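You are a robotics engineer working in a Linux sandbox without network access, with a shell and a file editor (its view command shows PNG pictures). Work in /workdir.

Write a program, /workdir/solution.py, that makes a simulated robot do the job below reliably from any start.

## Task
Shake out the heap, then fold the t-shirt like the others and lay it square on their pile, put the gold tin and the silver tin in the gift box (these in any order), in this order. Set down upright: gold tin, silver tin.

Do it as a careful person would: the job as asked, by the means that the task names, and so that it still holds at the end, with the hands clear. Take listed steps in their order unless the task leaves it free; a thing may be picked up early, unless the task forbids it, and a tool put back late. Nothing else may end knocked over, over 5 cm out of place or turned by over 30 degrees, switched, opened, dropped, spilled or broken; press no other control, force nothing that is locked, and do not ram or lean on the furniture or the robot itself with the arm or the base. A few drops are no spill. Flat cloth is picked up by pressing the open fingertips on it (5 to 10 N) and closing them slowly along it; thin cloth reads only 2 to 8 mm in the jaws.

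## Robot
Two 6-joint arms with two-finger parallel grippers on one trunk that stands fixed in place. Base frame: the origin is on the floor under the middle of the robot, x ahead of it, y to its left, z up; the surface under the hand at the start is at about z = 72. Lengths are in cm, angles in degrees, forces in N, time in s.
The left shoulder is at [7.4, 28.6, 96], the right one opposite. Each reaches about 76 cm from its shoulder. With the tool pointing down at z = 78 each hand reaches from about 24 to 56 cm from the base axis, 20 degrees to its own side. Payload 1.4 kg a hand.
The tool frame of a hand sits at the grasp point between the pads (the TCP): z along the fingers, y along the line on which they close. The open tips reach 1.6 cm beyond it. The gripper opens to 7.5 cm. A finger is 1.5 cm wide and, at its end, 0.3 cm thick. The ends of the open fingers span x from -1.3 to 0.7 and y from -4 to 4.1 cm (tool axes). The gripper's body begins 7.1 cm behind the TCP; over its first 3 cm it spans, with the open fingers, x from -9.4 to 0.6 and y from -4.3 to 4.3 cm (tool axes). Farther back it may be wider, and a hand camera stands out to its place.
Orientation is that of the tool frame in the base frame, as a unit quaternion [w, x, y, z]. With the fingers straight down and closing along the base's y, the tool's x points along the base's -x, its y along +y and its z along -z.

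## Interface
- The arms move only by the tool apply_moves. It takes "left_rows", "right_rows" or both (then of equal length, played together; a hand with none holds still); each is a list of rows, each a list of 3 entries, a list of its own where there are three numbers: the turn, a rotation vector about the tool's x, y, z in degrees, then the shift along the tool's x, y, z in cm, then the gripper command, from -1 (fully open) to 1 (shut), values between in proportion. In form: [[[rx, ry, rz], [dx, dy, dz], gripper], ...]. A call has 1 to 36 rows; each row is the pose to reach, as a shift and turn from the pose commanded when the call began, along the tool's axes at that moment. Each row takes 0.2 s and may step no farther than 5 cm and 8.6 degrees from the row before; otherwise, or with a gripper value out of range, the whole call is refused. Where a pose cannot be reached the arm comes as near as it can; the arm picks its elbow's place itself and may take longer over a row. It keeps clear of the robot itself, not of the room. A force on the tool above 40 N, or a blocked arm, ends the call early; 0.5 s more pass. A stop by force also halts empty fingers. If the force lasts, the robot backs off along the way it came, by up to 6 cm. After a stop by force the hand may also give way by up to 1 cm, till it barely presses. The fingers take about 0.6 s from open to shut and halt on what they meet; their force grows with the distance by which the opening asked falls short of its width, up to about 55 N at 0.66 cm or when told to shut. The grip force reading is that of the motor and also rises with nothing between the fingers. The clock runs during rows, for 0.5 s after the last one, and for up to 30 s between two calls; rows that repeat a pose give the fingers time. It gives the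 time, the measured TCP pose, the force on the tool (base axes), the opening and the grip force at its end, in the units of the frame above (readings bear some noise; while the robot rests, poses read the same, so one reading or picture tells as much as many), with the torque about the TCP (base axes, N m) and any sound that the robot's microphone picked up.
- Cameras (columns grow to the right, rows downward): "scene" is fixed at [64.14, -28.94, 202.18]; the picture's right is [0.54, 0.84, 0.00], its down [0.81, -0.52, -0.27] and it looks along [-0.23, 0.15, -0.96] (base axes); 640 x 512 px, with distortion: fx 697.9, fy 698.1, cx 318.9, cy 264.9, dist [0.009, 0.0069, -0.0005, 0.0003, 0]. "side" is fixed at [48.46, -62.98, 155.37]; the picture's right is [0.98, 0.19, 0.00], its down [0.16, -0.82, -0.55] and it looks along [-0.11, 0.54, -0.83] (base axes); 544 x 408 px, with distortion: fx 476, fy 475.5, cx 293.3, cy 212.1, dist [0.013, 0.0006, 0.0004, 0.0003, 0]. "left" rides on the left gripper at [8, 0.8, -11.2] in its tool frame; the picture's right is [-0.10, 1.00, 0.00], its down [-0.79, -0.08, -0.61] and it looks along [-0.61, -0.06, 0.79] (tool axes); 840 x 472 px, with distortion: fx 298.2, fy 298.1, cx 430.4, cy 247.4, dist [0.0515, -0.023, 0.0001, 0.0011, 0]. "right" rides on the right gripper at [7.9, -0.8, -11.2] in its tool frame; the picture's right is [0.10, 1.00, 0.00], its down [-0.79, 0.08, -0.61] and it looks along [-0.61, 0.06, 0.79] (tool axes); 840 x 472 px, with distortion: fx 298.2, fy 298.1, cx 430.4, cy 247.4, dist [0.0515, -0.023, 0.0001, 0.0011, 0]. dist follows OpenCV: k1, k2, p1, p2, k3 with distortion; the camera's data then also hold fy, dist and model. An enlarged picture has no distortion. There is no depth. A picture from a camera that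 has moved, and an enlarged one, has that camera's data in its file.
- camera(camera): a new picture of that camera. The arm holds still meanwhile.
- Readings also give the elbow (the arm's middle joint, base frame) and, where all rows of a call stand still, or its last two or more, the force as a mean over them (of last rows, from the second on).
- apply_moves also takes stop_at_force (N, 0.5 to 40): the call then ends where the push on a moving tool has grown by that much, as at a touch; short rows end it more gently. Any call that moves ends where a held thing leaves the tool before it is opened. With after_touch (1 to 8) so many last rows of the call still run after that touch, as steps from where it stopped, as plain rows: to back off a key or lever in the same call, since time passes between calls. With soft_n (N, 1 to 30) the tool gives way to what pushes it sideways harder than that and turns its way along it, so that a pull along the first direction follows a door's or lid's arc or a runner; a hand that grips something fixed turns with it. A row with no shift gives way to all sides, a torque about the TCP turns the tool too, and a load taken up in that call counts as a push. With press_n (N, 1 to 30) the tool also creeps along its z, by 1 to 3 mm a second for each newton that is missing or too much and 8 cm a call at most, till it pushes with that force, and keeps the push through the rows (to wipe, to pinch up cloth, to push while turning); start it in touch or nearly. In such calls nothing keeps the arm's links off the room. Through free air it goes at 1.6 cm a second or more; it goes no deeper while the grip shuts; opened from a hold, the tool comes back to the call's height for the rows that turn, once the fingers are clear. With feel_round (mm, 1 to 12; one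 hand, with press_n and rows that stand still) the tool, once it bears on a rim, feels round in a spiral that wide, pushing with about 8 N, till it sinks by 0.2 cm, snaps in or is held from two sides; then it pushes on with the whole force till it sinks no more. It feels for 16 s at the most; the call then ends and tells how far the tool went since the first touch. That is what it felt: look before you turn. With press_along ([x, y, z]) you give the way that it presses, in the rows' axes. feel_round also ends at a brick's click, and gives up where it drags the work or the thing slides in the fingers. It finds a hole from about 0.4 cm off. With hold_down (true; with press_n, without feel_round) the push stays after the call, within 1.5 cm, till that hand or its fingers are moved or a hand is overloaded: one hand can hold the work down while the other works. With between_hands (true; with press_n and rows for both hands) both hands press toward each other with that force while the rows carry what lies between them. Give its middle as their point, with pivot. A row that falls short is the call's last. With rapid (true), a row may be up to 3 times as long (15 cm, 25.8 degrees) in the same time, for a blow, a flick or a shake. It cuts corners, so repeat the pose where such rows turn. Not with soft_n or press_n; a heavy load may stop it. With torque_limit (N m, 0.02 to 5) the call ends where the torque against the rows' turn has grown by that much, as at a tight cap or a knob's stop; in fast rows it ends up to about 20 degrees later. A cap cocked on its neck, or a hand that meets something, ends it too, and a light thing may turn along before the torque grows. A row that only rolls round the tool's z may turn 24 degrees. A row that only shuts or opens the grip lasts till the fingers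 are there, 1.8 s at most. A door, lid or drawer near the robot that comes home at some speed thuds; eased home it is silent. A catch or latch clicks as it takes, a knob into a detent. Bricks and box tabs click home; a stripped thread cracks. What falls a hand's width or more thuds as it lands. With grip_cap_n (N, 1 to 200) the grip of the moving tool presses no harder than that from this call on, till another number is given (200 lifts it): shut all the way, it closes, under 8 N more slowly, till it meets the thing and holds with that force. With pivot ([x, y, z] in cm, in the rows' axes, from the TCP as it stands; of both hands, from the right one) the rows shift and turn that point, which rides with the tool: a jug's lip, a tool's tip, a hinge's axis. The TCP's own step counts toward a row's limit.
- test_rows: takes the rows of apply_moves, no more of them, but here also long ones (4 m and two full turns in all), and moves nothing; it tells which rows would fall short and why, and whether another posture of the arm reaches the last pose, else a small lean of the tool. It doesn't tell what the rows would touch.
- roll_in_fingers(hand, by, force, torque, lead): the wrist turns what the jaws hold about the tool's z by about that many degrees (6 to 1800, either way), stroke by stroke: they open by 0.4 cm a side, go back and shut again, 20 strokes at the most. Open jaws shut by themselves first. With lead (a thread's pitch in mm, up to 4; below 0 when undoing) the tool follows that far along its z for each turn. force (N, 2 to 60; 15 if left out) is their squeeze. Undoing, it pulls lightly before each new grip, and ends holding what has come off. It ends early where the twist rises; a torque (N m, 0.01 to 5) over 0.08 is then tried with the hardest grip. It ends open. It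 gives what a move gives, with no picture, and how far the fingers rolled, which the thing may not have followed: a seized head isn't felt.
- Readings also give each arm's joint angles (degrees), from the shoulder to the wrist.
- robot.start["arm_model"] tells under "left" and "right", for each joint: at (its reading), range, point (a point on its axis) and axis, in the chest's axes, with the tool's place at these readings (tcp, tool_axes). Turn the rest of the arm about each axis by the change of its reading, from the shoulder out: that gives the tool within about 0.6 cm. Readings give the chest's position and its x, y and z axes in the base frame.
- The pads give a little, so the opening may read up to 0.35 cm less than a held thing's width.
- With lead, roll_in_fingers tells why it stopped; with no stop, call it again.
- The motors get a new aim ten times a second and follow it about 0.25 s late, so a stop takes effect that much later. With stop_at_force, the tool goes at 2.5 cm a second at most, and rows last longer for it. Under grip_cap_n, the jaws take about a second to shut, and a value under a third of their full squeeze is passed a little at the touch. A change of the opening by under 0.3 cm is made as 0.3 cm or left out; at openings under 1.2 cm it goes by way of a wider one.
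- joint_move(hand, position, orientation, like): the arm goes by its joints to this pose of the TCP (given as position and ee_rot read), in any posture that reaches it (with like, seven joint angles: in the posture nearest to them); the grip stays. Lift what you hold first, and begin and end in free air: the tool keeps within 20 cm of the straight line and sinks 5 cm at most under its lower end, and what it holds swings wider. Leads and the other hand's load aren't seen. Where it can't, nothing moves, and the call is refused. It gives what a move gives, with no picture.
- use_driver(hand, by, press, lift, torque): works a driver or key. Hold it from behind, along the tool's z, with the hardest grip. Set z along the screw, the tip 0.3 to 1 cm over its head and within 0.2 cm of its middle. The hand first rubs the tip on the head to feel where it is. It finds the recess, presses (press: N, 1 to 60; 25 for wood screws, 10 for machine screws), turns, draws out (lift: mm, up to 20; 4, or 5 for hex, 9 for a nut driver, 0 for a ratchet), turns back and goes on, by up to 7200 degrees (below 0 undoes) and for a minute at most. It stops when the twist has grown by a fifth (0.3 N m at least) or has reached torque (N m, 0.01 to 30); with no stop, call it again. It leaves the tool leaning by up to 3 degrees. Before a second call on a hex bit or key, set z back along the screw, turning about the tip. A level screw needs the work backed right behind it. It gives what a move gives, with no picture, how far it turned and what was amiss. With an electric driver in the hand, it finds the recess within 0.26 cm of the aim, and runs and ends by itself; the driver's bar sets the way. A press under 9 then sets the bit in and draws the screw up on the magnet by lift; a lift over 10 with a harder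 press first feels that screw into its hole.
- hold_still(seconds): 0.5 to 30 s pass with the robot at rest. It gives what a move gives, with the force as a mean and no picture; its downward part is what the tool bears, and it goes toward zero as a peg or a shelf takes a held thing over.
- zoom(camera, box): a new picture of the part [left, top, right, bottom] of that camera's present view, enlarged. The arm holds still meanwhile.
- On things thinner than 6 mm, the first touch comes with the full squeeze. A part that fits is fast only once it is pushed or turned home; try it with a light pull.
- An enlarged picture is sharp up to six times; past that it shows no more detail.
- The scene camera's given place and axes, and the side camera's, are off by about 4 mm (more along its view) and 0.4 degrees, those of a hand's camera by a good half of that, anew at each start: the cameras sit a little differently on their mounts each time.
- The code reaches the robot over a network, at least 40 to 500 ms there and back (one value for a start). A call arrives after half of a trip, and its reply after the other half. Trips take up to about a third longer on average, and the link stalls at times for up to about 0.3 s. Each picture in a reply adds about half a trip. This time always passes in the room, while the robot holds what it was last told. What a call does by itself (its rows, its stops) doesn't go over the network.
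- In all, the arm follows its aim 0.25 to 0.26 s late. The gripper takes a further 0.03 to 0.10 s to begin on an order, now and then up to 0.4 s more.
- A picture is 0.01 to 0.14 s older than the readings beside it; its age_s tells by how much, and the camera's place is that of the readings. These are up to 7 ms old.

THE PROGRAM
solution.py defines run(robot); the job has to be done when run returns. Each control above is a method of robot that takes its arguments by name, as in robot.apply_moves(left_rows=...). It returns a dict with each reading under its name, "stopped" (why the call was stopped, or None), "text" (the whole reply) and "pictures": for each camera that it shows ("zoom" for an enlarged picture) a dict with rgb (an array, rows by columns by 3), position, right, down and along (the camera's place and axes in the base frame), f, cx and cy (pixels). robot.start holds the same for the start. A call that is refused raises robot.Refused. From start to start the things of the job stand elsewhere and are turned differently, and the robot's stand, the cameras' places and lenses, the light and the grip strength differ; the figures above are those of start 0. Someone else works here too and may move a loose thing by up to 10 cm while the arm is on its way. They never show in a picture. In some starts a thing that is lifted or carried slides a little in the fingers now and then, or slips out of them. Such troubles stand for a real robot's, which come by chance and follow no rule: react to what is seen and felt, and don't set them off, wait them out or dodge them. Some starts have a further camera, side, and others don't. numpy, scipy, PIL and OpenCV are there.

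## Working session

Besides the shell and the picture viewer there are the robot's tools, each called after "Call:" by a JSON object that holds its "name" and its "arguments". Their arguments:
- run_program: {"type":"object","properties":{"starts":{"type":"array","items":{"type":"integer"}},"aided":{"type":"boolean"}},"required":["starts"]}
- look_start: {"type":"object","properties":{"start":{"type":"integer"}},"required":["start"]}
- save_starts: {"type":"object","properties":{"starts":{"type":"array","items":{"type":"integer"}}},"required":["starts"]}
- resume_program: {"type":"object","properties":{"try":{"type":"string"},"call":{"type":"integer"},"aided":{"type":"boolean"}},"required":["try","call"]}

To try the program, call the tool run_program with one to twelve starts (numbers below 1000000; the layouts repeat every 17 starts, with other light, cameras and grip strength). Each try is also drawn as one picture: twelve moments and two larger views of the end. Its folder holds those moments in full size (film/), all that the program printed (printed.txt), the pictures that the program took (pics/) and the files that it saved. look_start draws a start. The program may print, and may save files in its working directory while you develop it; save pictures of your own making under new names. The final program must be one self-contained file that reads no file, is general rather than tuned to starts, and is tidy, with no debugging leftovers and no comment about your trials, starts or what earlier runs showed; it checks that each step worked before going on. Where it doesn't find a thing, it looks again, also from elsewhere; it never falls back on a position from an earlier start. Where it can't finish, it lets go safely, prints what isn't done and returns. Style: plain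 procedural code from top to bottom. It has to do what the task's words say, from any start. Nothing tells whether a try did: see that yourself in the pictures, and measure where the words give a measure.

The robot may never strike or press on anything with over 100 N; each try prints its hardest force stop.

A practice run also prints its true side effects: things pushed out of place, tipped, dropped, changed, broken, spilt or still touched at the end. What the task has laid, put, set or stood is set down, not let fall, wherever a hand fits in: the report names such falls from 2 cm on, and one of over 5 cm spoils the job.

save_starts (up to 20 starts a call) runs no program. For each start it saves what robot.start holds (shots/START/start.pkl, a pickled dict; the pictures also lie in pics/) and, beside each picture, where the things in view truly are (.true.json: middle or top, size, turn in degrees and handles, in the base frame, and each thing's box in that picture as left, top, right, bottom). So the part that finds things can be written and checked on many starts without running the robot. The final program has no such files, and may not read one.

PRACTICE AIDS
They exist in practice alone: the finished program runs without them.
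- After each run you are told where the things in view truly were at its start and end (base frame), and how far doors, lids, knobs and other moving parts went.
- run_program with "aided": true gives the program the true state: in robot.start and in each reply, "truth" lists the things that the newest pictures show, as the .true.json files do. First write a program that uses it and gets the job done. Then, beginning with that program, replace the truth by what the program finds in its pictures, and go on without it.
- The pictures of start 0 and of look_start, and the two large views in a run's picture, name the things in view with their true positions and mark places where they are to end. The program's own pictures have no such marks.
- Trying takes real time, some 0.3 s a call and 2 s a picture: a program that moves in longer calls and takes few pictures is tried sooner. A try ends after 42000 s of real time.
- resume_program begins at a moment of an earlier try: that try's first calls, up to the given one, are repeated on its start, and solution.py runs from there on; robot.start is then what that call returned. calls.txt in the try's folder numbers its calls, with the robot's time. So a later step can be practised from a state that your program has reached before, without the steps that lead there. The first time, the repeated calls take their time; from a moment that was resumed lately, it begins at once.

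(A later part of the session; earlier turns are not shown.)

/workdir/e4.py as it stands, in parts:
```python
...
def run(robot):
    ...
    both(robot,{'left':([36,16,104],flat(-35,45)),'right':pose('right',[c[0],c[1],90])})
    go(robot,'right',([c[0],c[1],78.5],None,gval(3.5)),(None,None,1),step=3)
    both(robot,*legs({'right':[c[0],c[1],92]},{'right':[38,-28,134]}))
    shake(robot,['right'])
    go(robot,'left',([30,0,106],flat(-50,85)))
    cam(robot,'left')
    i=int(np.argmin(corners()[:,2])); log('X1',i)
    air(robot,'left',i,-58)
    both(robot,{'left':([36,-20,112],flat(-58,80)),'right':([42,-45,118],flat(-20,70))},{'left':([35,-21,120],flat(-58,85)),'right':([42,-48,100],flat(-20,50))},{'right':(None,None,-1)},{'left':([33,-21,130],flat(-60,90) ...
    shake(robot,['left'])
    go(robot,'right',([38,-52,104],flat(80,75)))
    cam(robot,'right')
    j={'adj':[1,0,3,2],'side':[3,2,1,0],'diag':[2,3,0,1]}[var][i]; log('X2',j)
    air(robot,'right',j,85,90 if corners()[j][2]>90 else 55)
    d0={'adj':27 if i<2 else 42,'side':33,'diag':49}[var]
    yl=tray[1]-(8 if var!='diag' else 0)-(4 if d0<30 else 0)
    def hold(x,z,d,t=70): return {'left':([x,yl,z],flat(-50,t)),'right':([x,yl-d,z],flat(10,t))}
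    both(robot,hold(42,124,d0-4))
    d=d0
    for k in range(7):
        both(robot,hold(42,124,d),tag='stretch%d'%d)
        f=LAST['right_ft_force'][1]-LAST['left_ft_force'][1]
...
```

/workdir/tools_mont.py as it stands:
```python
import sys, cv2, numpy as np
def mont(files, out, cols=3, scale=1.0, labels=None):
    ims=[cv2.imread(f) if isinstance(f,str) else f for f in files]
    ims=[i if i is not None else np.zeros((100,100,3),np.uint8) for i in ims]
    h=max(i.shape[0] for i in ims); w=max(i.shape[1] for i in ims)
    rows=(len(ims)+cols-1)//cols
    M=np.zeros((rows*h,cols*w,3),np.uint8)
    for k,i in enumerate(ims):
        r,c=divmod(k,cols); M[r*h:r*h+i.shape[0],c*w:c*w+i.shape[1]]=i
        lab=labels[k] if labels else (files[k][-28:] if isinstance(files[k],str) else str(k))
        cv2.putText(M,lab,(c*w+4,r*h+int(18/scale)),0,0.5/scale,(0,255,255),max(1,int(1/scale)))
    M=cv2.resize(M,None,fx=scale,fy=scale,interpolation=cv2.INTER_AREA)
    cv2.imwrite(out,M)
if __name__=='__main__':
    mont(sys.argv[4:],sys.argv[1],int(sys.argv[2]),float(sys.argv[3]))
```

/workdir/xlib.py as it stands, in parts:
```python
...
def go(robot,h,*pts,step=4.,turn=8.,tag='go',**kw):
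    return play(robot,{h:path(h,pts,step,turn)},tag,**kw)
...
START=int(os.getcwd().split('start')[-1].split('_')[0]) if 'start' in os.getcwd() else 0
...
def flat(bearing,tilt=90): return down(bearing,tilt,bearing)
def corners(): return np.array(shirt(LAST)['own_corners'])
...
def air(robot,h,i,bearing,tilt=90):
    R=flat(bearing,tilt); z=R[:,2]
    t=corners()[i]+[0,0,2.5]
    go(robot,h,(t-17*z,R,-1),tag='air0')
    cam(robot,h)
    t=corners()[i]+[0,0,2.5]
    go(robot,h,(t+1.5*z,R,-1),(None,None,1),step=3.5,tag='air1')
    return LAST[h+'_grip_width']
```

```bash
cd /workdir; python3 - <<'E'
s=open('e4.py').read()
s=s.replace("{'left':([33,-21,130],flat(-60,90)),'right':([36,-56,104],flat(20,60))}","{'left':([36,-18,130],flat(-58,90)),'right':([36,-48,104],flat(0,55))}")
s=s.replace("    go(robot,'right',([38,-52,104],flat(80,75)))\n","    go(robot,'right',([28,-38,102],flat(35,55)))\n")
s=s.replace("air(robot,'right',j,85,90 if corners()[j][2]>90 else 55)","air(robot,'right',j,40,60 if corners()[j][2]>90 else 48)")
open('e4.py','w').write(s)
s=open('xlib.py').read()
s=s.replace("(t-17*z,R,-1)","(t-14*z,R,-1)")
open('xlib.py','w').write(s)
E
cat kin.py xlib.py e4.py > solution.py; for s in 3 15 9 5; do HANG="[[39,-19,102],[40,-20,103],[38,-19,78],[38,-19,94]]" python3 dry.py $s; done
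```

```text
  !! unreachable left [(4, [30.0, -5.0, 88.0]), (5, [30.0, -6.0, 84.0]), (6, [31.0, -7.0, 80.0])] 3
  !! unreachable left [(0, [32.0, -10.0, 80.0]), (1, [34.0, -12.0, 80.0]), (2, [36.0, -15.0, 80.0])] 3
adj 2 3 54.5 real 0.04750633239746094
time 50.79999999999998
  !! unreachable left [(4, [30.0, -5.0, 88.0]), (5, [30.0, -6.0, 84.0]), (6, [31.0, -7.0, 80.0])] 3
  !! unreachable left [(0, [32.0, -10.0, 80.0]), (1, [34.0, -12.0, 80.0]), (2, [36.0, -15.0, 80.0])] 3
side 2 1 45.5 real 0.04747509956359863
time 50.599999999999994
  !! unreachable left [(4, [30.0, -5.0, 88.0]), (5, [30.0, -6.0, 84.0]), (6, [31.0, -7.0, 80.0])] 3
  !! unreachable left [(0, [32.0, -10.0, 80.0]), (1, [34.0, -12.0, 80.0]), (2, [36.0, -15.0, 80.0])] 3
diag 2 0 61.5 real 0.05456185340881348
time 54.4
  !! unreachable left [(4, [30.0, -5.0, 88.0]), (5, [30.0, -6.0, 84.0]), (6, [31.0, -7.0, 80.0])] 3
  !! unreachable left [(0, [32.0, -10.0, 80.0]), (1, [34.0, -12.0, 80.0]), (2, [36.0, -15.0, 80.0])] 3
adj 2 3 54.5 real 0.046208858489990234
time 50.599999999999994
```

Call:
{"name": "run_program", "arguments": {"starts": [3,15,9,5,1,14,10,6,20,32,22,23], "aided": true}}

```text
start 3: the program ran to its end; ended at 49 s after 33 calls; force stops 0; side effects: none; picture: runs/007_start3/film.png
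truly, at the start (base frame, cm): teal promo t-shirt middle [45.2, -33.9, 75.5], its own corners (two of the hem, then the upper outer ends) [[39.1, -36.4, 72.1], [44.2, -31.6, 72.1], [56.0, -34.9, 72.1], [47.5, -37.8, 72.1]], the middle of its top edge [46.7, -36.1, 79.6], 17% lying open; gold tin middle [33.2, 9.6, 75.3], turned -88.0 degrees; gift box top [46.8, 6.4, 72.8], turned -88.0 degrees; silver tin middle [33.4, 2.2, 75.3], turned -88.0 degrees; gift tray middle [40.8, 6.2, 72.5], turned -88.0 degrees; gift box middle [46.8, 6.4, 74.9], turned -88.0 degrees; barcode reader clear key middle [31.6, 33.8, 76.3], slid to -0.0 (shut 0.0, open 0.2); barcode reader middle [34.0, 34.0, 74.2], turned -30.0 degrees; barcode reader power key middle [33.0, 36.2, 76.3], slid to -0.0 (shut 0.0, open 0.2)
truly, at the end (base frame, cm): teal promo t-shirt middle [36.0, -29.1, 74.0], its own corners (two of the hem, then the upper outer ends) [[26.3, -7.2, 73.1], [49.7, -18.8, 72.7], [50.7, -31.5, 72.1], [32.0, -28.5, 72.1]], the middle of its top edge [37.9, -30.5, 72.3], 34% lying open; gold tin middle [33.2, 9.6, 75.3], turned -88.0 degrees; gift box top [46.8, 6.4, 72.8], turned -88.0 degrees; silver tin middle [33.4, 2.2, 75.3], turned -88.0 degrees; gift tray middle [40.8, 6.2, 72.5], turned -88.0 degrees; gift box middle [46.8, 6.4, 74.9], turned -88.0 degrees; barcode reader clear key middle [31.6, 33.8, 76.3], slid to -0.0 (shut 0.0, open 0.2); barcode reader power key middle [33.0, 36.2, 76.3], slid to -0.0 (shut 0.0, open 0.2); barcode reader middle [34.0, 34.0, 74.2], turned -30.0 degrees; folded teal t-shirt middle [41.5, -69.0, 77.8], turned -98.0 degrees; folded teal t-shirt middle [42.0, -69.1, 75.7], turned -97.0 degrees; folded teal t-shirt middle [41.4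, -69.8, 73.6], turned -100.0 degrees; t-shirt board middle [41.5, -69.1, 72.3], turned -98.0 degrees
truly, parts that move: barcode reader clear key slides from 0 (shut) to 2 (open) mm: -0 at the start, -0 to -0 on the way, -0 at the end; barcode reader power key slides from 0 (shut) to 2 (open) mm: -0 at the start, -0 to -0 on the way, -0 at the end
adj 0 1 29.5 real 792.951803445816

start 15: the program ran to its end; ended at 52 s after 31 calls; force stops 0; side effects: none; picture: runs/007_start15/film.png
truly, at the start (base frame, cm): teal promo t-shirt middle [52.7, -37.9, 75.6], its own corners (two of the hem, then the upper outer ends) [[53.1, -30.6, 72.3], [54.8, -39.1, 74.0], [42.6, -39.5, 72.1], [60.4, -32.5, 72.1]], the middle of its top edge [47.9, -47.2, 72.3], 16% lying open; gold tin middle [36.6, 6.2, 75.3], turned -90.0 degrees; gift box top [50.1, 2.5, 72.8], turned -90.0 degrees; silver tin middle [36.6, -1.2, 75.3], turned -90.0 degrees; gift tray middle [44.1, 2.5, 72.5], turned -90.0 degrees; gift box middle [50.1, 2.5, 74.9], turned -90.0 degrees; barcode reader clear key middle [36.6, 28.8, 76.3], slid to -0.0 (shut 0.0, open 0.2); barcode reader middle [39.0, 29.0, 74.2], turned -30.0 degrees; barcode reader power key middle [38.0, 31.2, 76.3], slid to -0.0 (shut 0.0, open 0.2)
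truly, at the end (base frame, cm): teal promo t-shirt middle [41.1, -33.0, 73.9], its own corners (two of the hem, then the upper outer ends) [[33.1, -27.2, 73.8], [35.7, -33.9, 72.1], [63.0, -36.5, 72.7], [45.9, -33.1, 72.5]], the middle of its top edge [41.8, -17.9, 72.2], 36% lying open; gold tin middle [36.6, 6.2, 75.3], turned -90.0 degrees; gift box top [50.1, 2.5, 72.8], turned -90.0 degrees; silver tin middle [36.6, -1.2, 75.3], turned -90.0 degrees; barcode reader clear key middle [36.6, 28.8, 76.3], slid to -0.0 (shut 0.0, open 0.2); barcode reader power key middle [38.0, 31.2, 76.3], slid to -0.0 (shut 0.0, open 0.2); gift tray middle [44.1, 2.5, 72.5], turned -90.0 degrees; barcode reader middle [39.0, 29.0, 74.2], turned -30.0 degrees; gift box middle [50.1, 2.5, 74.9], turned -90.0 degrees; folded teal t-shirt middle [48.2, -73.9, 77.8], turned -92.0 degrees; folded teal t-shirt middle [48.6, -73.4, 75.7], turned -90.0 degrees
truly, parts that move: barcode reader clear key slides from 0 (shut) to 2 (open) mm: -0 at the start, -0 to -0 on the way, -0 at the end; barcode reader power key slides from 0 (shut) to 2 (open) mm: -0 at the start, -0 to -0 on the way, -0 at the end
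side 3 0 31.5 real 834.5345418453217

start 9: the program ran to its end; ended at 58 s after 31 calls; force stops 0; side effects: none; picture: runs/007_start9/film.png
truly, at the start (base frame, cm): teal promo t-shirt middle [40.2, -33.9, 75.5], its own corners (two of the hem, then the upper outer ends) [[34.1, -36.4, 72.1], [39.2, -31.6, 72.1], [51.0, -34.9, 72.1], [42.5, -37.8, 72.1]], the middle of its top edge [41.7, -36.1, 79.6], 17% lying open; gold tin middle [27.5, 11.6, 75.3], turned -81.0 degrees; gift box top [41.5, 10.0, 72.8], turned -81.0 degrees; silver tin middle [28.7, 4.3, 75.3], turned -81.0 degrees; barcode reader power key middle [28.0, 36.2, 76.3], slid to -0.0 (shut 0.0, open 0.2); barcode reader clear key middle [26.6, 33.8, 76.3], slid to -0.0 (shut 0.0, open 0.2); barcode reader middle [29.0, 34.0, 74.2], turned -30.0 degrees; strawberry wafer pack middle [47.0, 48.5, 73.1], turned -86.0 degrees; gift box middle [41.5, 10.0, 74.9], turned -81.0 degrees; gift tray middle [35.5, 9.1, 72.5], turned -81.0 degrees
truly, at the end (base frame, cm): teal promo t-shirt middle [31.3, -30.3, 74.1], its own corners (two of the hem, then the upper outer ends) [[26.5, -14.7, 74.2], [39.8, -12.2, 73.3], [32.8, -39.2, 72.1], [24.4, -24.9, 72.1]], the middle of its top edge [22.8, -37.5, 73.8], 30% lying open; gold tin middle [27.5, 11.6, 75.3], turned -81.0 degrees; gift box top [41.5, 10.0, 72.8], turned -81.0 degrees; silver tin middle [28.7, 4.3, 75.3], turned -81.0 degrees; gift tray middle [35.5, 9.1, 72.5], turned -81.0 degrees; gift box middle [41.5, 10.0, 74.9], turned -81.0 degrees; barcode reader clear key middle [26.6, 33.8, 76.3], slid to -0.0 (shut 0.0, open 0.2); barcode reader power key middle [28.0, 36.2, 76.3], slid to -0.0 (shut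 0.0, open 0.2); barcode reader middle [29.0, 34.0, 74.2], turned -30.0 degrees; folded teal t-shirt middle [41.8, -69.1, 77.8], turned -111.0 degrees; folded teal t-shirt middle [42.4, -69.0, 75.7], turned -110.0 degrees; folded teal t-shirt middle [41.6, -69.2, 73.6], turned -113.0 degrees; t-shirt board middle [41.8, -69.2, 72.3], turned -111.0 degrees
truly, parts that move: barcode reader power key slides from 0 (shut) to 2 (open) mm: -0 at the start, -0 to -0 on the way, -0 at the end; barcode reader clear key slides from 0 (shut) to 2 (open) mm: -0 at the start, -0 to -0 on the way, -0 at the end
diag 0 2 47.5 real 914.1687848567963

start 5: the program ran to its end; ended at 43 s after 31 calls; force stops 0; side effects: none; picture: runs/007_start5/film.png
truly, at the start (base frame, cm): teal promo t-shirt middle [50.2, -28.9, 75.5], its own corners (two of the hem, then the upper outer ends) [[44.1, -31.4, 72.1], [49.2, -26.6, 72.1], [61.0, -29.9, 72.1], [52.5, -32.8, 72.1]], the middle of its top edge [51.7, -31.1, 79.6], 17% lying open; gold tin middle [39.6, 11.5, 75.3], turned -79.0 degrees; gift box top [53.5, 10.4, 72.8], turned -79.0 degrees; silver tin middle [41.0, 4.3, 75.3], turned -79.0 degrees; barcode reader clear key middle [36.6, 38.8, 76.3], slid to -0.0 (shut 0.0, open 0.2); barcode reader power key middle [38.0, 41.2, 76.3], slid to -0.0 (shut 0.0, open 0.2); barcode reader middle [39.0, 39.0, 74.2], turned -30.0 degrees; gift tray middle [47.6, 9.3, 72.5], turned -79.0 degrees; strawberry wafer pack middle [57.0, 53.5, 73.1], turned -86.0 degrees; gift box middle [53.5, 10.4, 74.9], turned -79.0 degrees
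truly, at the end (base frame, cm): teal promo t-shirt middle [39.8, -26.6, 74.5], its own corners (two of the hem, then the upper outer ends) [[35.2, -7.7, 72.7], [51.7, -18.2, 72.2], [56.8, -36.9, 72.5], [30.2, -29.7, 72.1]], the middle of its top edge [36.5, -27.6, 72.2], 29% lying open; gold tin middle [39.6, 11.5, 75.3], turned -79.0 degrees; gift box top [53.5, 10.4, 72.8], turned -79.0 degrees; silver tin middle [41.0, 4.3, 75.3], turned -79.0 degrees; gift tray middle [47.6, 9.3, 72.5], turned -79.0 degrees; gift box middle [53.5, 10.4, 74.9], turned -79.0 degrees; barcode reader clear key middle [36.6, 38.8, 76.3], slid to -0.0 (shut 0.0, open 0.2); folded teal t-shirt middle [52.3, -65.0, 77.8], turned -70.0 degrees; barcode reader middle [39.0, 39.0, 74.2], turned -30.0 degrees; barcode reader power key middle [38.0, 41.2, 76.3], slid to -0.0 (shut 0.0, open 0.2); folded teal t-shirt middle [52.7, -64.3, 75.7], turned -69.0 degrees; folded teal t-shirt middle [52.4, -64.8, 73.6], turned -71.0 degrees; t-shirt board middle [52.3, -65.0, 72.3], turned -70.0 degrees
truly, parts that move: barcode reader clear key slides from 0 (shut) to 2 (open) mm: -0 at the start, -0 to -0 on the way, -0 at the end; barcode reader power key slides from 0 (shut) to 2 (open) mm: -0 at the start, -0 to -0 on the way, -0 at the end
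adj 0 1 25.5 real 716.9563789367676

start 1: the program ran to its end; ended at 57 s after 37 calls; force stops 0; side effects: none; picture: runs/007_start1/film.png
truly, at the start (base frame, cm): teal promo t-shirt middle [45.2, -38.9, 75.5], its own corners (two of the hem, then the upper outer ends) [[39.1, -41.4, 72.1], [44.2, -36.6, 72.1], [56.0, -39.9, 72.1], [47.5, -42.8, 72.1]], the middle of its top edge [46.7, -41.1, 79.6], 17% lying open; gold tin middle [34.0, 5.5, 75.3], turned -102.0 degrees; gift box top [46.5, -1.0, 72.8], turned -102.0 degrees; silver tin middle [32.5, -1.8, 75.3], turned -102.0 degrees; gift tray middle [40.6, 0.3, 72.5], turned -102.0 degrees; gift box middle [46.5, -1.0, 74.9], turned -102.0 degrees; barcode reader clear key middle [31.6, 28.8, 76.3], slid to -0.0 (shut 0.0, open 0.2); barcode reader middle [34.0, 29.0, 74.2], turned -30.0 degrees; barcode reader power key middle [33.0, 31.2, 76.3], slid to -0.0 (shut 0.0, open 0.2)
truly, at the end (base frame, cm): teal promo t-shirt middle [47.9, -12.5, 74.7], its own corners (two of the hem, then the upper outer ends) [[26.2, -5.2, 73.1], [55.0, -6.6, 74.1], [48.0, -12.4, 72.1], [50.4, -17.7, 74.0]], the middle of its top edge [46.5, -7.7, 75.8], 21% lying open; gold tin middle [34.0, 5.5, 75.3], turned -102.0 degrees; gift box top [46.5, -1.0, 72.8], turned -102.0 degrees; silver tin middle [32.5, -1.8, 75.3], turned -102.0 degrees; barcode reader clear key middle [31.6, 28.8, 76.3], slid to -0.0 (shut 0.0, open 0.2); barcode reader power key middle [33.0, 31.2, 76.3], slid to -0.0 (shut 0.0, open 0.2); barcode reader middle [34.0, 29.0, 74.2], turned -30.0 degrees; gift tray middle [40.6, 0.3, 72.5], turned -102.0 degrees; gift box middle [46.5, -1.0, 74.9], turned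 -102.0 degrees; folded teal t-shirt middle [45.2, -72.7, 77.8], turned -89.0 degrees; folded teal t-shirt middle [45.9, -72.1, 75.7], turned -88.0 degrees; folded teal t-shirt middle [45.0, -72.9, 73.6], turned -91.0 degrees; t-shirt board middle [45.2, -72.8, 72.3], turned -89.0 degrees
truly, parts that move: barcode reader clear key slides from 0 (shut) to 2 (open) mm: -0 at the start, -0 to -0 on the way, -0 at the end; barcode reader power key slides from 0 (shut) to 2 (open) mm: -0 at the start, -0 to -0 on the way, -0 at the end
side 0 3 45.5 real 870.0370192527771

start 14: the program ran to its end; ended at 53 s after 31 calls; force stops 0; side effects: none; picture: runs/007_start14/film.png
truly, at the start (base frame, cm): teal promo t-shirt middle [48.8, -36.1, 75.5], its own corners (two of the hem, then the upper outer ends) [[54.9, -33.7, 72.1], [49.8, -38.4, 72.1], [38.0, -35.1, 72.1], [46.4, -32.2, 72.1]], the middle of its top edge [47.3, -34.0, 79.7], 17% lying open; gold tin middle [34.7, 2.9, 75.3], turned -76.0 degrees; gift box top [48.7, 2.6, 72.8], turned -76.0 degrees; silver tin middle [36.5, -4.3, 75.3], turned -76.0 degrees; barcode reader clear key middle [31.6, 28.8, 76.3], slid to -0.0 (shut 0.0, open 0.2); barcode reader power key middle [33.0, 31.2, 76.3], slid to -0.0 (shut 0.0, open 0.2); barcode reader middle [34.0, 29.0, 74.2], turned -30.0 degrees; gift tray middle [42.9, 1.1, 72.5], turned -76.0 degrees; gift box middle [48.7, 2.6, 74.9], turned -76.0 degrees; strawberry wafer pack middle [52.0, 43.5, 73.1], turned -86.0 degrees
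truly, at the end (base frame, cm): teal promo t-shirt middle [33.8, -33.3, 73.7], its own corners (two of the hem, then the upper outer ends) [[27.3, -8.0, 72.3], [47.1, -14.8, 72.2], [42.4, -51.3, 72.3], [26.4, -39.6, 73.5]], the middle of its top edge [27.9, -44.2, 76.1], 39% lying open; gold tin middle [34.7, 2.9, 75.3], turned -76.0 degrees; gift box top [48.7, 2.6, 72.8], turned -76.0 degrees; silver tin middle [36.5, -4.3, 75.3], turned -76.0 degrees; barcode reader clear key middle [31.6, 28.8, 76.3], slid to -0.0 (shut 0.0, open 0.2); barcode reader power key middle [33.0, 31.2, 76.3], slid to -0.0 (shut 0.0, open 0.2); barcode reader middle [34.0, 29.0, 74.2], turned -30.0 degrees; gift tray middle [42.9, 1.1, 72.5], turned -76.0 degrees; gift box middle [48.7, 2.6, 74.9], turned -76.0 degrees; folded teal t-shirt middle [44.1, -73.0, 77.8], turned -97.0 degrees; folded teal t-shirt middle [44.6, -73.1, 75.7], turned -96.0 degrees; folded teal t-shirt middle [44.0, -73.8, 73.6], turned -99.0 degrees; t-shirt board middle [44.1, -73.1, 72.3], turned -98.0 degrees
truly, parts that move: barcode reader clear key slides from 0 (shut) to 2 (open) mm: -0 at the start, -0 to -0 on the way, -0 at the end; barcode reader power key slides from 0 (shut) to 2 (open) mm: -0 at the start, -0 to -0 on the way, -0 at the end
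diag 0 2 47.5 real 834.9749946594238

start 10: the program ran to its end; ended at 53 s after 31 calls; force stops 0; side effects: none; picture: runs/007_start10/film.png
truly, at the start (base frame, cm): teal promo t-shirt middle [52.7, -37.9, 75.6], its own corners (two of the hem, then the upper outer ends) [[53.1, -30.6, 72.3], [54.8, -39.1, 74.0], [42.6, -39.5, 72.1], [60.4, -32.5, 72.1]], the middle of its top edge [47.9, -47.2, 72.3], 16% lying open; gold tin middle [37.2, 4.4, 75.3], turned -83.0 degrees; gift box top [51.1, 2.5, 72.8], turned -83.0 degrees; silver tin middle [38.1, -2.9, 75.3], turned -83.0 degrees; gift tray middle [45.1, 1.7, 72.5], turned -83.0 degrees; barcode reader clear key middle [36.6, 28.8, 76.3], slid to -0.0 (shut 0.0, open 0.2); gift box middle [51.1, 2.5, 74.9], turned -83.0 degrees; barcode reader power key middle [38.0, 31.2, 76.3], slid to -0.0 (shut 0.0, open 0.2); barcode reader middle [39.0, 29.0, 74.2], turned -30.0 degrees
truly, at the end (base frame, cm): teal promo t-shirt middle [34.4, -29.5, 74.0], its own corners (two of the hem, then the upper outer ends) [[33.7, -32.3, 72.1], [27.3, -45.1, 71.2], [45.6, -43.4, 72.1], [26.6, -3.2, 71.5]], the middle of its top edge [34.6, -25.2, 72.5], 32% lying open; gold tin middle [37.2, 4.4, 75.3], turned -83.0 degrees; gift box top [51.1, 2.5, 72.8], turned -83.0 degrees; silver tin middle [38.1, -2.9, 75.3], turned -83.0 degrees; barcode reader clear key middle [36.6, 28.8, 76.3], slid to -0.0 (shut 0.0, open 0.2); barcode reader power key middle [38.0, 31.2, 76.3], slid to -0.0 (shut 0.0, open 0.2); barcode reader middle [39.0, 29.0, 74.2], turned -30.0 degrees; gift tray middle [45.1, 1.7, 72.5], turned -83.0 degrees; gift box middle [51.1, 2.5, 74.9], turned -83.0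 degrees; folded teal t-shirt middle [50.6, -68.4, 77.8], turned -75.0 degrees; folded teal t-shirt middle [51.1, -67.3, 75.7], turned -74.0 degrees; folded teal t-shirt middle [50.8, -68.0, 73.6], turned -76.0 degrees; t-shirt board middle [50.6, -68.5, 72.3], turned -75.0 degrees
truly, parts that move: barcode reader clear key slides from 0 (shut) to 2 (open) mm: -0 at the start, -0 to -0 on the way, -0 at the end; barcode reader power key slides from 0 (shut) to 2 (open) mm: -0 at the start, -0 to -0 on the way, -0 at the end
adj 3 2 40.5 real 802.3884172439575

start 6: the program ran to its end; ended at 46 s after 37 calls; force stops 0; side effects: none; picture: runs/007_start6/film.png
truly, at the start (base frame, cm): teal promo t-shirt middle [52.7, -37.9, 75.6], its own corners (two of the hem, then the upper outer ends) [[53.1, -30.6, 72.3], [54.8, -39.1, 74.0], [42.6, -39.5, 72.1], [60.4, -32.5, 72.1]], the middle of its top edge [47.9, -47.2, 72.3], 16% lying open; gold tin middle [36.8, 6.5, 75.3], turned -94.0 degrees; gift box top [50.0, 1.8, 72.8], turned -94.0 degrees; silver tin middle [36.3, -0.9, 75.3], turned -94.0 degrees; gift tray middle [44.1, 2.3, 72.5], turned -94.0 degrees; gift box middle [50.0, 1.8, 74.9], turned -94.0 degrees; barcode reader clear key middle [36.6, 28.8, 76.3], slid to -0.0 (shut 0.0, open 0.2); barcode reader middle [39.0, 29.0, 74.2], turned -30.0 degrees; barcode reader power key middle [38.0, 31.2, 76.3], slid to -0.0 (shut 0.0, open 0.2)
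truly, at the end (base frame, cm): teal promo t-shirt middle [46.8, -9.7, 75.2], its own corners (two of the hem, then the upper outer ends) [[43.8, -7.9, 75.1], [38.4, -16.0, 72.2], [43.6, -6.6, 73.0], [31.8, -4.0, 73.8]], the middle of its top edge [56.8, -1.0, 78.4], 22% lying open; gold tin middle [36.8, 6.5, 75.3], turned -94.0 degrees; gift box top [50.0, 1.8, 72.8], turned -94.0 degrees; silver tin middle [36.3, -0.9, 75.3], turned -94.0 degrees; barcode reader clear key middle [36.6, 28.8, 76.3], slid to -0.0 (shut 0.0, open 0.2); barcode reader power key middle [38.0, 31.2, 76.3], slid to -0.0 (shut 0.0, open 0.2); gift tray middle [44.1, 2.3, 72.5], turned -94.0 degrees; barcode reader middle [39.0, 29.0, 74.2], turned -30.0 degrees; gift box middle [50.0, 1.8, 74.9], turned -94.0 degrees; folded teal t-shirt middle [49.8, -68.2, 77.8], turned -80.0 degrees; folded teal t-shirt middle [50.4, -67.1, 75.7], turned -79.0 degrees; folded teal t-shirt middle [50.0, -67.8, 73.6], turned -82.0 degrees; t-shirt board middle [49.8, -68.3, 72.3], turned -80.0 degrees
truly, parts that move: barcode reader clear key slides from 0 (shut) to 2 (open) mm: -0 at the start, -0 to -0 on the way, -0 at the end; barcode reader power key slides from 0 (shut) to 2 (open) mm: -0 at the start, -0 to -0 on the way, -0 at the end
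side 3 0 45.5 real 630.1548488140106

start 20: the program ran to its end; ended at 49 s after 31 calls; force stops 0; side effects: none; picture: runs/007_start20/film.png
truly, at the start (base frame, cm): teal promo t-shirt middle [45.2, -33.9, 75.5], its own corners (two of the hem, then the upper outer ends) [[39.1, -36.4, 72.1], [44.2, -31.6, 72.1], [56.0, -34.9, 72.1], [47.5, -37.8, 72.1]], the middle of its top edge [46.7, -36.1, 79.6], 17% lying open; gold tin middle [33.2, 9.6, 75.3], turned -88.0 degrees; gift box top [46.8, 6.4, 72.8], turned -88.0 degrees; silver tin middle [33.4, 2.2, 75.3], turned -88.0 degrees; gift tray middle [40.8, 6.2, 72.5], turned -88.0 degrees; gift box middle [46.8, 6.4, 74.9], turned -88.0 degrees; barcode reader clear key middle [31.6, 33.8, 76.3], slid to -0.0 (shut 0.0, open 0.2); barcode reader middle [34.0, 34.0, 74.2], turned -30.0 degrees; barcode reader power key middle [33.0, 36.2, 76.3], slid to -0.0 (shut 0.0, open 0.2)
truly, at the end (base frame, cm): teal promo t-shirt middle [31.1, -21.1, 74.0], its own corners (two of the hem, then the upper outer ends) [[25.6, 2.9, 72.2], [40.1, -19.7, 72.2], [29.5, -42.9, 72.7], [27.3, -11.0, 72.1]], the middle of its top edge [29.5, -33.4, 73.2], 26% lying open; gold tin middle [33.2, 9.6, 75.3], turned -88.0 degrees; gift box top [46.8, 6.4, 72.8], turned -88.0 degrees; silver tin middle [33.4, 2.2, 75.3], turned -88.0 degrees; gift tray middle [40.8, 6.2, 72.5], turned -88.0 degrees; gift box middle [46.8, 6.4, 74.9], turned -88.0 degrees; barcode reader clear key middle [31.6, 33.8, 76.3], slid to -0.0 (shut 0.0, open 0.2); barcode reader power key middle [33.0, 36.2, 76.3], slid to -0.0 (shut 0.0, open 0.2); folded teal t-shirt middle [41.5, -69.0, 77.8], turned -98.0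 degrees; barcode reader middle [34.0, 34.0, 74.2], turned -30.0 degrees; folded teal t-shirt middle [42.0, -69.1, 75.7], turned -97.0 degrees; folded teal t-shirt middle [41.4, -69.8, 73.6], turned -100.0 degrees; t-shirt board middle [41.5, -69.1, 72.3], turned -98.0 degrees
truly, parts that move: barcode reader clear key slides from 0 (shut) to 2 (open) mm: -0 at the start, -0 to -0 on the way, -0 at the end; barcode reader power key slides from 0 (shut) to 2 (open) mm: -0 at the start, -0 to -0 on the way, -0 at the end
diag 0 2 47.5 real 892.3178317546844

start 32: the program ran to its end; ended at 54 s after 37 calls; force stops 0; side effects: none; picture: runs/007_start32/film.png
truly, at the start (base frame, cm): teal promo t-shirt middle [52.7, -37.9, 75.6], its own corners (two of the hem, then the upper outer ends) [[53.1, -30.6, 72.3], [54.8, -39.1, 74.0], [42.6, -39.5, 72.1], [60.4, -32.5, 72.1]], the middle of its top edge [47.9, -47.2, 72.3], 16% lying open; gold tin middle [36.6, 6.2, 75.3], turned -90.0 degrees; gift box top [50.1, 2.5, 72.8], turned -90.0 degrees; silver tin middle [36.6, -1.2, 75.3], turned -90.0 degrees; barcode reader power key middle [38.0, 31.2, 76.3], slid to -0.0 (shut 0.0, open 0.2); barcode reader clear key middle [36.6, 28.8, 76.3], slid to -0.0 (shut 0.0, open 0.2); barcode reader middle [39.0, 29.0, 74.2], turned -30.0 degrees; strawberry wafer pack middle [57.0, 43.5, 73.1], turned -86.0 degrees; gift tray middle [44.1, 2.5, 72.5], turned -90.0 degrees; gift box middle [50.1, 2.5, 74.9], turned -90.0 degrees
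truly, at the end (base frame, cm): teal promo t-shirt middle [44.8, -0.6, 77.5], its own corners (two of the hem, then the upper outer ends) [[43.1, 9.0, 79.8], [32.2, -4.4, 73.1], [46.9, -2.5, 75.3], [31.3, -1.7, 78.8]], the middle of its top edge [52.5, 8.5, 79.1], 21% lying open; gold tin middle [36.6, 6.2, 75.3], turned -90.0 degrees; barcode reader clear key middle [36.6, 28.8, 76.3], slid to -0.0 (shut 0.0, open 0.2); barcode reader power key middle [38.0, 31.2, 76.3], slid to -0.0 (shut 0.0, open 0.2); gift tray middle [44.1, 2.5, 72.5], turned -90.0 degrees; barcode reader middle [39.0, 29.0, 74.2], turned -30.0 degrees; gift box middle [50.1, 2.5, 74.9], turned -90.0 degrees
truly, parts that move: barcode reader power key slides from 0 (shut) to 2 (open) mm: -0 at the start, -0 to -0 on the way, -0 at the end; barcode reader clear key slides from 0 (shut) to 2 (open) mm: -0 at the start, -0 to -0 on the way, -0 at the end
diag 3 1 61.5 real 735.1845543384552

start 22: the program ran to its end; ended at 48 s after 37 calls; force stops 0; side effects: none; picture: runs/007_start22/film.png
truly, at the start (base frame, cm): teal promo t-shirt middle [50.2, -28.9, 75.5], its own corners (two of the hem, then the upper outer ends) [[44.1, -31.4, 72.1], [49.2, -26.6, 72.1], [61.0, -29.9, 72.1], [52.5, -32.8, 72.1]], the middle of its top edge [51.7, -31.1, 79.6], 17% lying open; gold tin middle [39.6, 11.5, 75.3], turned -79.0 degrees; gift box top [53.5, 10.4, 72.8], turned -79.0 degrees; silver tin middle [41.0, 4.3, 75.3], turned -79.0 degrees; gift tray middle [47.6, 9.3, 72.5], turned -79.0 degrees; gift box middle [53.5, 10.4, 74.9], turned -79.0 degrees; barcode reader clear key middle [36.6, 38.8, 76.3], slid to -0.0 (shut 0.0, open 0.2); barcode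 reader middle [39.0, 39.0, 74.2], turned -30.0 degrees; barcode reader power key middle [38.0, 41.2, 76.3], slid to -0.0 (shut 0.0, open 0.2)
truly, at the end (base frame, cm): teal promo t-shirt middle [43.7, -0.2, 74.3], its own corners (two of the hem, then the upper outer ends) [[26.9, 8.9, 67.6], [48.2, 9.6, 77.6], [46.5, -7.4, 72.2], [45.0, 3.8, 73.7]], the middle of its top edge [53.5, -0.1, 73.2], 26% lying open; gold tin middle [39.6, 11.5, 75.3], turned -79.0 degrees; gift box top [53.5, 10.4, 72.8], turned -79.0 degrees; gift tray middle [47.6, 9.3, 72.5], turned -79.0 degrees; gift box middle [53.5, 10.4, 74.9], turned -79.0 degrees; barcode reader clear key middle [36.6, 38.8, 76.3], slid to -0.0 (shut 0.0, open 0.2); folded teal t-shirt middle [52.3, -65.0, 77.8], turned -70.0 degrees; barcode reader middle [39.0, 39.0, 74.2], turned -30.0 degrees; barcode reader power key middle [38.0, 41.2, 76.3], slid to -0.0 (shut 0.0, open 0.2); folded teal t-shirt middle [52.7, -64.3, 75.7], turned -69.0 degrees; folded teal t-shirt middle [52.4, -64.8, 73.6], turned -71.0 degrees; t-shirt board middle [52.3, -65.0, 72.3], turned -70.0 degrees
truly, parts that move: barcode reader clear key slides from 0 (shut) to 2 (open) mm: -0 at the start, -0 to -0 on the way, -0 at the end; barcode reader power key slides from 0 (shut) to 2 (open) mm: -0 at the start, -0 to -0 on the way, -0 at the end
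side 0 3 45.5 real 807.8377335071564

start 23: the program ran to its end; ended at 55 s after 31 calls; force stops 0; side effects: none; picture: runs/007_start23/film.png
truly, at the start (base frame, cm): teal promo t-shirt middle [52.7, -37.9, 75.6], its own corners (two of the hem, then the upper outer ends) [[53.1, -30.6, 72.3], [54.8, -39.1, 74.0], [42.6, -39.5, 72.1], [60.4, -32.5, 72.1]], the middle of its top edge [47.9, -47.2, 72.3], 16% lying open; gold tin middle [36.8, 6.5, 75.3], turned -94.0 degrees; gift box top [50.0, 1.8, 72.8], turned -94.0 degrees; silver tin middle [36.3, -0.9, 75.3], turned -94.0 degrees; barcode reader power key middle [38.0, 31.2, 76.3], slid to -0.0 (shut 0.0, open 0.2); barcode reader clear key middle [36.6, 28.8, 76.3], slid to -0.0 (shut 0.0, open 0.2); barcode reader middle [39.0, 29.0, 74.2], turned -30.0 degrees; strawberry wafer pack middle [57.0, 43.5, 73.1], turned -86.0 degrees; gift tray middle [44.1, 2.3, 72.5], turned -94.0 degrees; gift box middle [50.0, 1.8, 74.9], turned -94.0 degrees
truly, at the end (base frame, cm): teal promo t-shirt middle [39.5, -43.7, 74.4], its own corners (two of the hem, then the upper outer ends) [[39.6, -41.2, 72.1], [27.1, -40.6, 71.4], [41.4, -47.2, 72.1], [53.2, -43.0, 72.3]], the middle of its top edge [41.9, -32.8, 72.2], 24% lying open; gold tin middle [36.8, 6.5, 75.3], turned -94.0 degrees; gift box top [50.0, 1.8, 72.8], turned -94.0 degrees; silver tin middle [36.3, -0.9, 75.3], turned -94.0 degrees; barcode reader clear key middle [36.6, 28.8, 76.3], slid to -0.0 (shut 0.0, open 0.2); barcode reader power key middle [38.0, 31.2, 76.3], slid to -0.0 (shut 0.0, open 0.2); gift tray middle [44.1, 2.3, 72.5], turned -94.0 degrees; barcode reader middle [39.0, 29.0, 74.2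], turned -30.0 degrees; gift box middle [50.0, 1.8, 74.9], turned -94.0 degrees; folded teal t-shirt middle [49.8, -68.2, 77.8], turned -80.0 degrees; folded teal t-shirt middle [50.4, -67.1, 75.7], turned -79.0 degrees; folded teal t-shirt middle [50.0, -67.8, 73.6], turned -82.0 degrees; t-shirt board middle [49.8, -68.3, 72.3], turned -80.0 degrees
truly, parts that move: barcode reader power key slides from 0 (shut) to 2 (open) mm: -0 at the start, -0 to -0 on the way, -0 at the end; barcode reader clear key slides from 0 (shut) to 2 (open) mm: -0 at the start, -0 to -0 on the way, -0 at the end
adj 3 2 40.5 real 861.2811222076416
```

```bash
cd /workdir
for s in 3 15 9 5 1 14 10 6 20 32 22 23; do echo "== $s"; grep -E "air1|stretch" runs/007_start$s/log.txt | head -4| sed 's/stop None//' | cut -c1-150; done | head -30; grep -A1 -E "stretch|shake|fling" runs/007_start3/log.txt | tail -12 | cut -c1-220
python3 - <<'E'
from tl import *
from tools_mont import mont
import glob
ims=[];lab=[]
for s in [3,5,10,23,15,9,14,20]:
    for c in ['scene','side']:
        ims.append(sorted(glob.glob(f'runs/007_start{s}/pics/*{c}.png'))[1]); lab.append(str(s))
mont(ims,'tmp/m1.png',4,0.62,lab)
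E
```

```text
== 3
9 air1 t=18.4  | l [39.17, -25.82, 101.5] F[-0.5, 0.7, 0.1] w0.29 g53 | r [37.93, -28.12, 133.89] F[0.3, 0.4, -0.9] w0.61 g30
16 air1 t=32.3  | l [36.04, -18.19, 128.45] F[0.0, 1.0, -1.1] w0.29 g54 | r [37.15, -13.71, 107.91] F[-1.1, -0.5, 0.8] w0.32 g54
18 stretch27 t=35.2  | l [41.79, -6.88, 123.35] F[-0.1, -2.7, -0.5] w0.29 g54 | r [41.91, -31.44, 123.13] F[-1.7, 3.2, -3.5] w0.32 g54
19 stretch29 t=36.1  | l [41.47, -7.47, 123.75] F[0.6, -4.4, 1.2] w0.29 g54 | r [41.72, -32.67, 123.23] F[-0.9, 4.6, -2.8] w0.32 g54
== 15
9 air1 t=25.6  | l [40.54, -21.75, 108.21] F[0.0, 0.6, 0.8] w0.38 g21 | r [38.03, -28.32, 133.41] F[-0.1, 0.8, -2.3] w0.37 g54
16 air1 t=38.0  | l [36.28, -18.36, 128.61] F[0.1, -1.2, -1.0] w0.38 g21 | r [40.94, -13.3, 97.11] F[-0.9, 0.1, 0.0] w3.24 g54
18 stretch33 t=41.6  | l [40.43, -8.27, 125.76] F[-0.1, -7.9, 0.6] w0.35 g54 | r [41.38, -35.19, 123.13] F[0.2, 10.9, -5.4] w3.22 g53
== 9
9 air1 t=24.2  | l [37.75, -34.82, 87.82] F[0.0, 1.3, 1.0] w0.43 g21 | r [37.88, -28.3, 133.53] F[0.4, -0.2, -2.1] w0.32 g60
16 air1 t=38.0  | l [36.39, -17.89, 129.09] F[0.0, 0.3, -0.5] w0.41 g20 | r [41.34, -13.55, 101.88] F[-0.3, -0.3, -0.1] w3.13 g59
18 stretch49 t=42.4  | l [41.02, 5.61, 124.12] F[-0.6, -11.4, 1.6] w0.26 g11 | r [41.27, -36.34, 123.65] F[1.0, 11.4, -2.4] w2.20 g60
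== 5
9 air1 t=18.6  | l [35.41, -30.63, 87.54] F[-0.2, 0.5, 0.3] w0.22 g53 | r [38.51, -27.7, 133.6] F[0.0, -0.8, -1.6] w0.40 g53
16 air1 t=31.1  | l [36.27, -17.77, 128.94] F[0.0, 0.3, -1.2] w0.22 g53 | r [36.96, -14.66, 102.39] F[0.3, -0.1, 1.4] w2.42 g50
18 stretch27 t=33.8  | l [41.05, -5.54, 125.78] F[0.7, -9.9, 2.9] w0.22 g53 | r [41.5, -26.99, 122.28] F[-0.4, 10.0, -3.2] w2.29 g44
== 1
9 air1 t=23.0  | l [38.3, -27.53, 101.17] F[-0.3, 0.9, 0.1] w0.23 g58 | r [37.78, -27.66, 133.33] F[-0.5, -0.5, -1.0] w0.66 g20
16 air1 t=35.1  | l [35.95, -18.13, 129.45] F[-1.2, 0.8, -2.0] w0.23 g58 | r [35.77, -26.64, 97.93] F[-0.6, -0.4, -0.1] w0.00 g41
18 stretch33 t=38.2  | l [41.71, -7.68, 123.66] F[-1.2, 0.7, -2.1] w0.23 g58 | r [43.5, -42.38, 121.62] F[-1.5, 1.0, -1.4] w0.00 g41
19 stretch35 t=39.2  | l [41.71, -7.69, 123.66] F[-1.1, 2.3, -2.9] w0.23 g58 | r [43.54, -44.33, 121.74] F[0.3, 0.7, -2.4] w0.00 g40
== 14
9 air1 t=22.9  | l [46.55, -25.13, 95.97] F[-0.9, 1.6, -0.8] w0.31 g53 | r [37.68, -28.53, 134.01] F[-0.5, 0.5, -0.2] w0.61 g9
16 air1 t=35.1  | l [36.01, -18.05, 129.37] F[-0.2, 0.9, -2.0] w0.31 g53 | r [35.98, -22.72, 84.31] F[1.0, 0.3, 0.9] w3.18 g53
18 stretch49 t=38.9  | l [40.73, -1.63, 125.08] F[0.0, -8.5, 1.2] w0.31 g53 | r [42.02, -44.53, 124.35] F[-0.2, 10.5, -4.3] w2.41 g50
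== 10
9 air1 t=19.4  | l [38.75, -22.17, 107.08] F[-0.4, 1.8, -0.1] w0.22 g60 | r [37.77, -27.56, 134.03] F[-0.9, 0.4, -3.1] w0.34 g60
16 air1 t=33.7  | l [36.17, -16.84, 127.07] F[0.8, 0.5, -4.3] w0.22 g60 | r [46.52, -15.16, 85.24] F[-3.4, -1.0, 4.3] w2.41 g59
18 stretch42 t=38.1  | l [41.14, -8.03, 124.78] F[-0.5, -5.0, -0.8] w0.22 g60 | r [42.16, -46.24, 123.87] F[-0.2, 7.5, -3.5] w2.30 g53
18 stretch27 t=35.2 stop None | l [41.79, -6.88, 123.35] F[-0.1, -2.7, -0.5] w0.29 g54 | r [41.91, -31.44, 123.13] F[-1.7, 3.2, -3.5] w0.32 g54
      {'centre': [43.4, -27.7, 113.2], 'top_z': 129.4, 'own_corners': [[41.5, -6.9, 120.9], [44.8, -19.4, 101.3], [43.1, -36.8, 93.5], [38.0, -28.2, 106.2]], 'lies_open': 0.16, 'neck': [41.3, -27.2, 105.1]}
19 stretch29 t=36.1 stop None | l [41.47, -7.47, 123.75] F[0.6, -4.4, 1.2] w0.29 g54 | r [41.72, -32.67, 123.23] F[-0.9, 4.6, -2.8] w0.32 g54
      {'centre': [42.9, -28.6, 113.4], 'top_z': 129.4, 'own_corners': [[41.1, -7.6, 121.3], [43.3, -19.8, 101.4], [43.2, -37.9, 93.5], [36.8, -29.4, 106.6]], 'lies_open': 0.15, 'neck': [40.7, -28.0, 105.3]}
20 stretch31 t=37.0 stop None | l [41.2, -7.93, 124.06] F[-0.3, -6.4, 0.0] w0.29 g54 | r [41.63, -33.92, 123.28] F[0.7, 7.2, -1.6] w0.34 g54
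      {'centre': [42.9, -29.3, 113.5], 'top_z': 129.4, 'own_corners': [[40.9, -8.1, 121.6], [43.0, -20.4, 101.7], [43.3, -38.5, 93.4], [36.2, -29.6, 106.9]], 'lies_open': 0.15, 'neck': [40.8, -28.5, 105.5]}
--
22 shake t=39.6 stop None | l [41.4, -7.69, 124.91] F[-0.4, -4.6, 0.1] w0.29 g54 | r [41.77, -33.41, 123.67] F[-0.4, 6.1, -1.9] w0.32 g54
      {'centre': [43.2, -28.8, 114.0], 'top_z': 129.8, 'own_corners': [[41.1, -7.9, 122.5], [43.3, -19.8, 102.8], [42.4, -37.9, 93.8], [36.3, -29.5, 107.0]], 'lies_open': 0.16, 'neck': [42.0, -27.9, 105.9]}
--
26 fling t=43.8 stop None | l [27.25, -9.36, 78.8] F[0.8, -5.3, -0.1] w0.27 g54 | r [28.55, -33.64, 78.45] F[-1.4, 4.9, 0.1] w0.32 g54
      {'centre': [36.1, -29.4, 74.9], 'top_z': 82.2, 'own_corners': [[27.1, -7.7, 76.9], [49.4, -19.0, 72.7], [50.6, -31.6, 72.1], [32.0, -28.5, 72.1]], 'lies_open': 0.3, 'neck': [37.9, -30.5, 72.3]}
```

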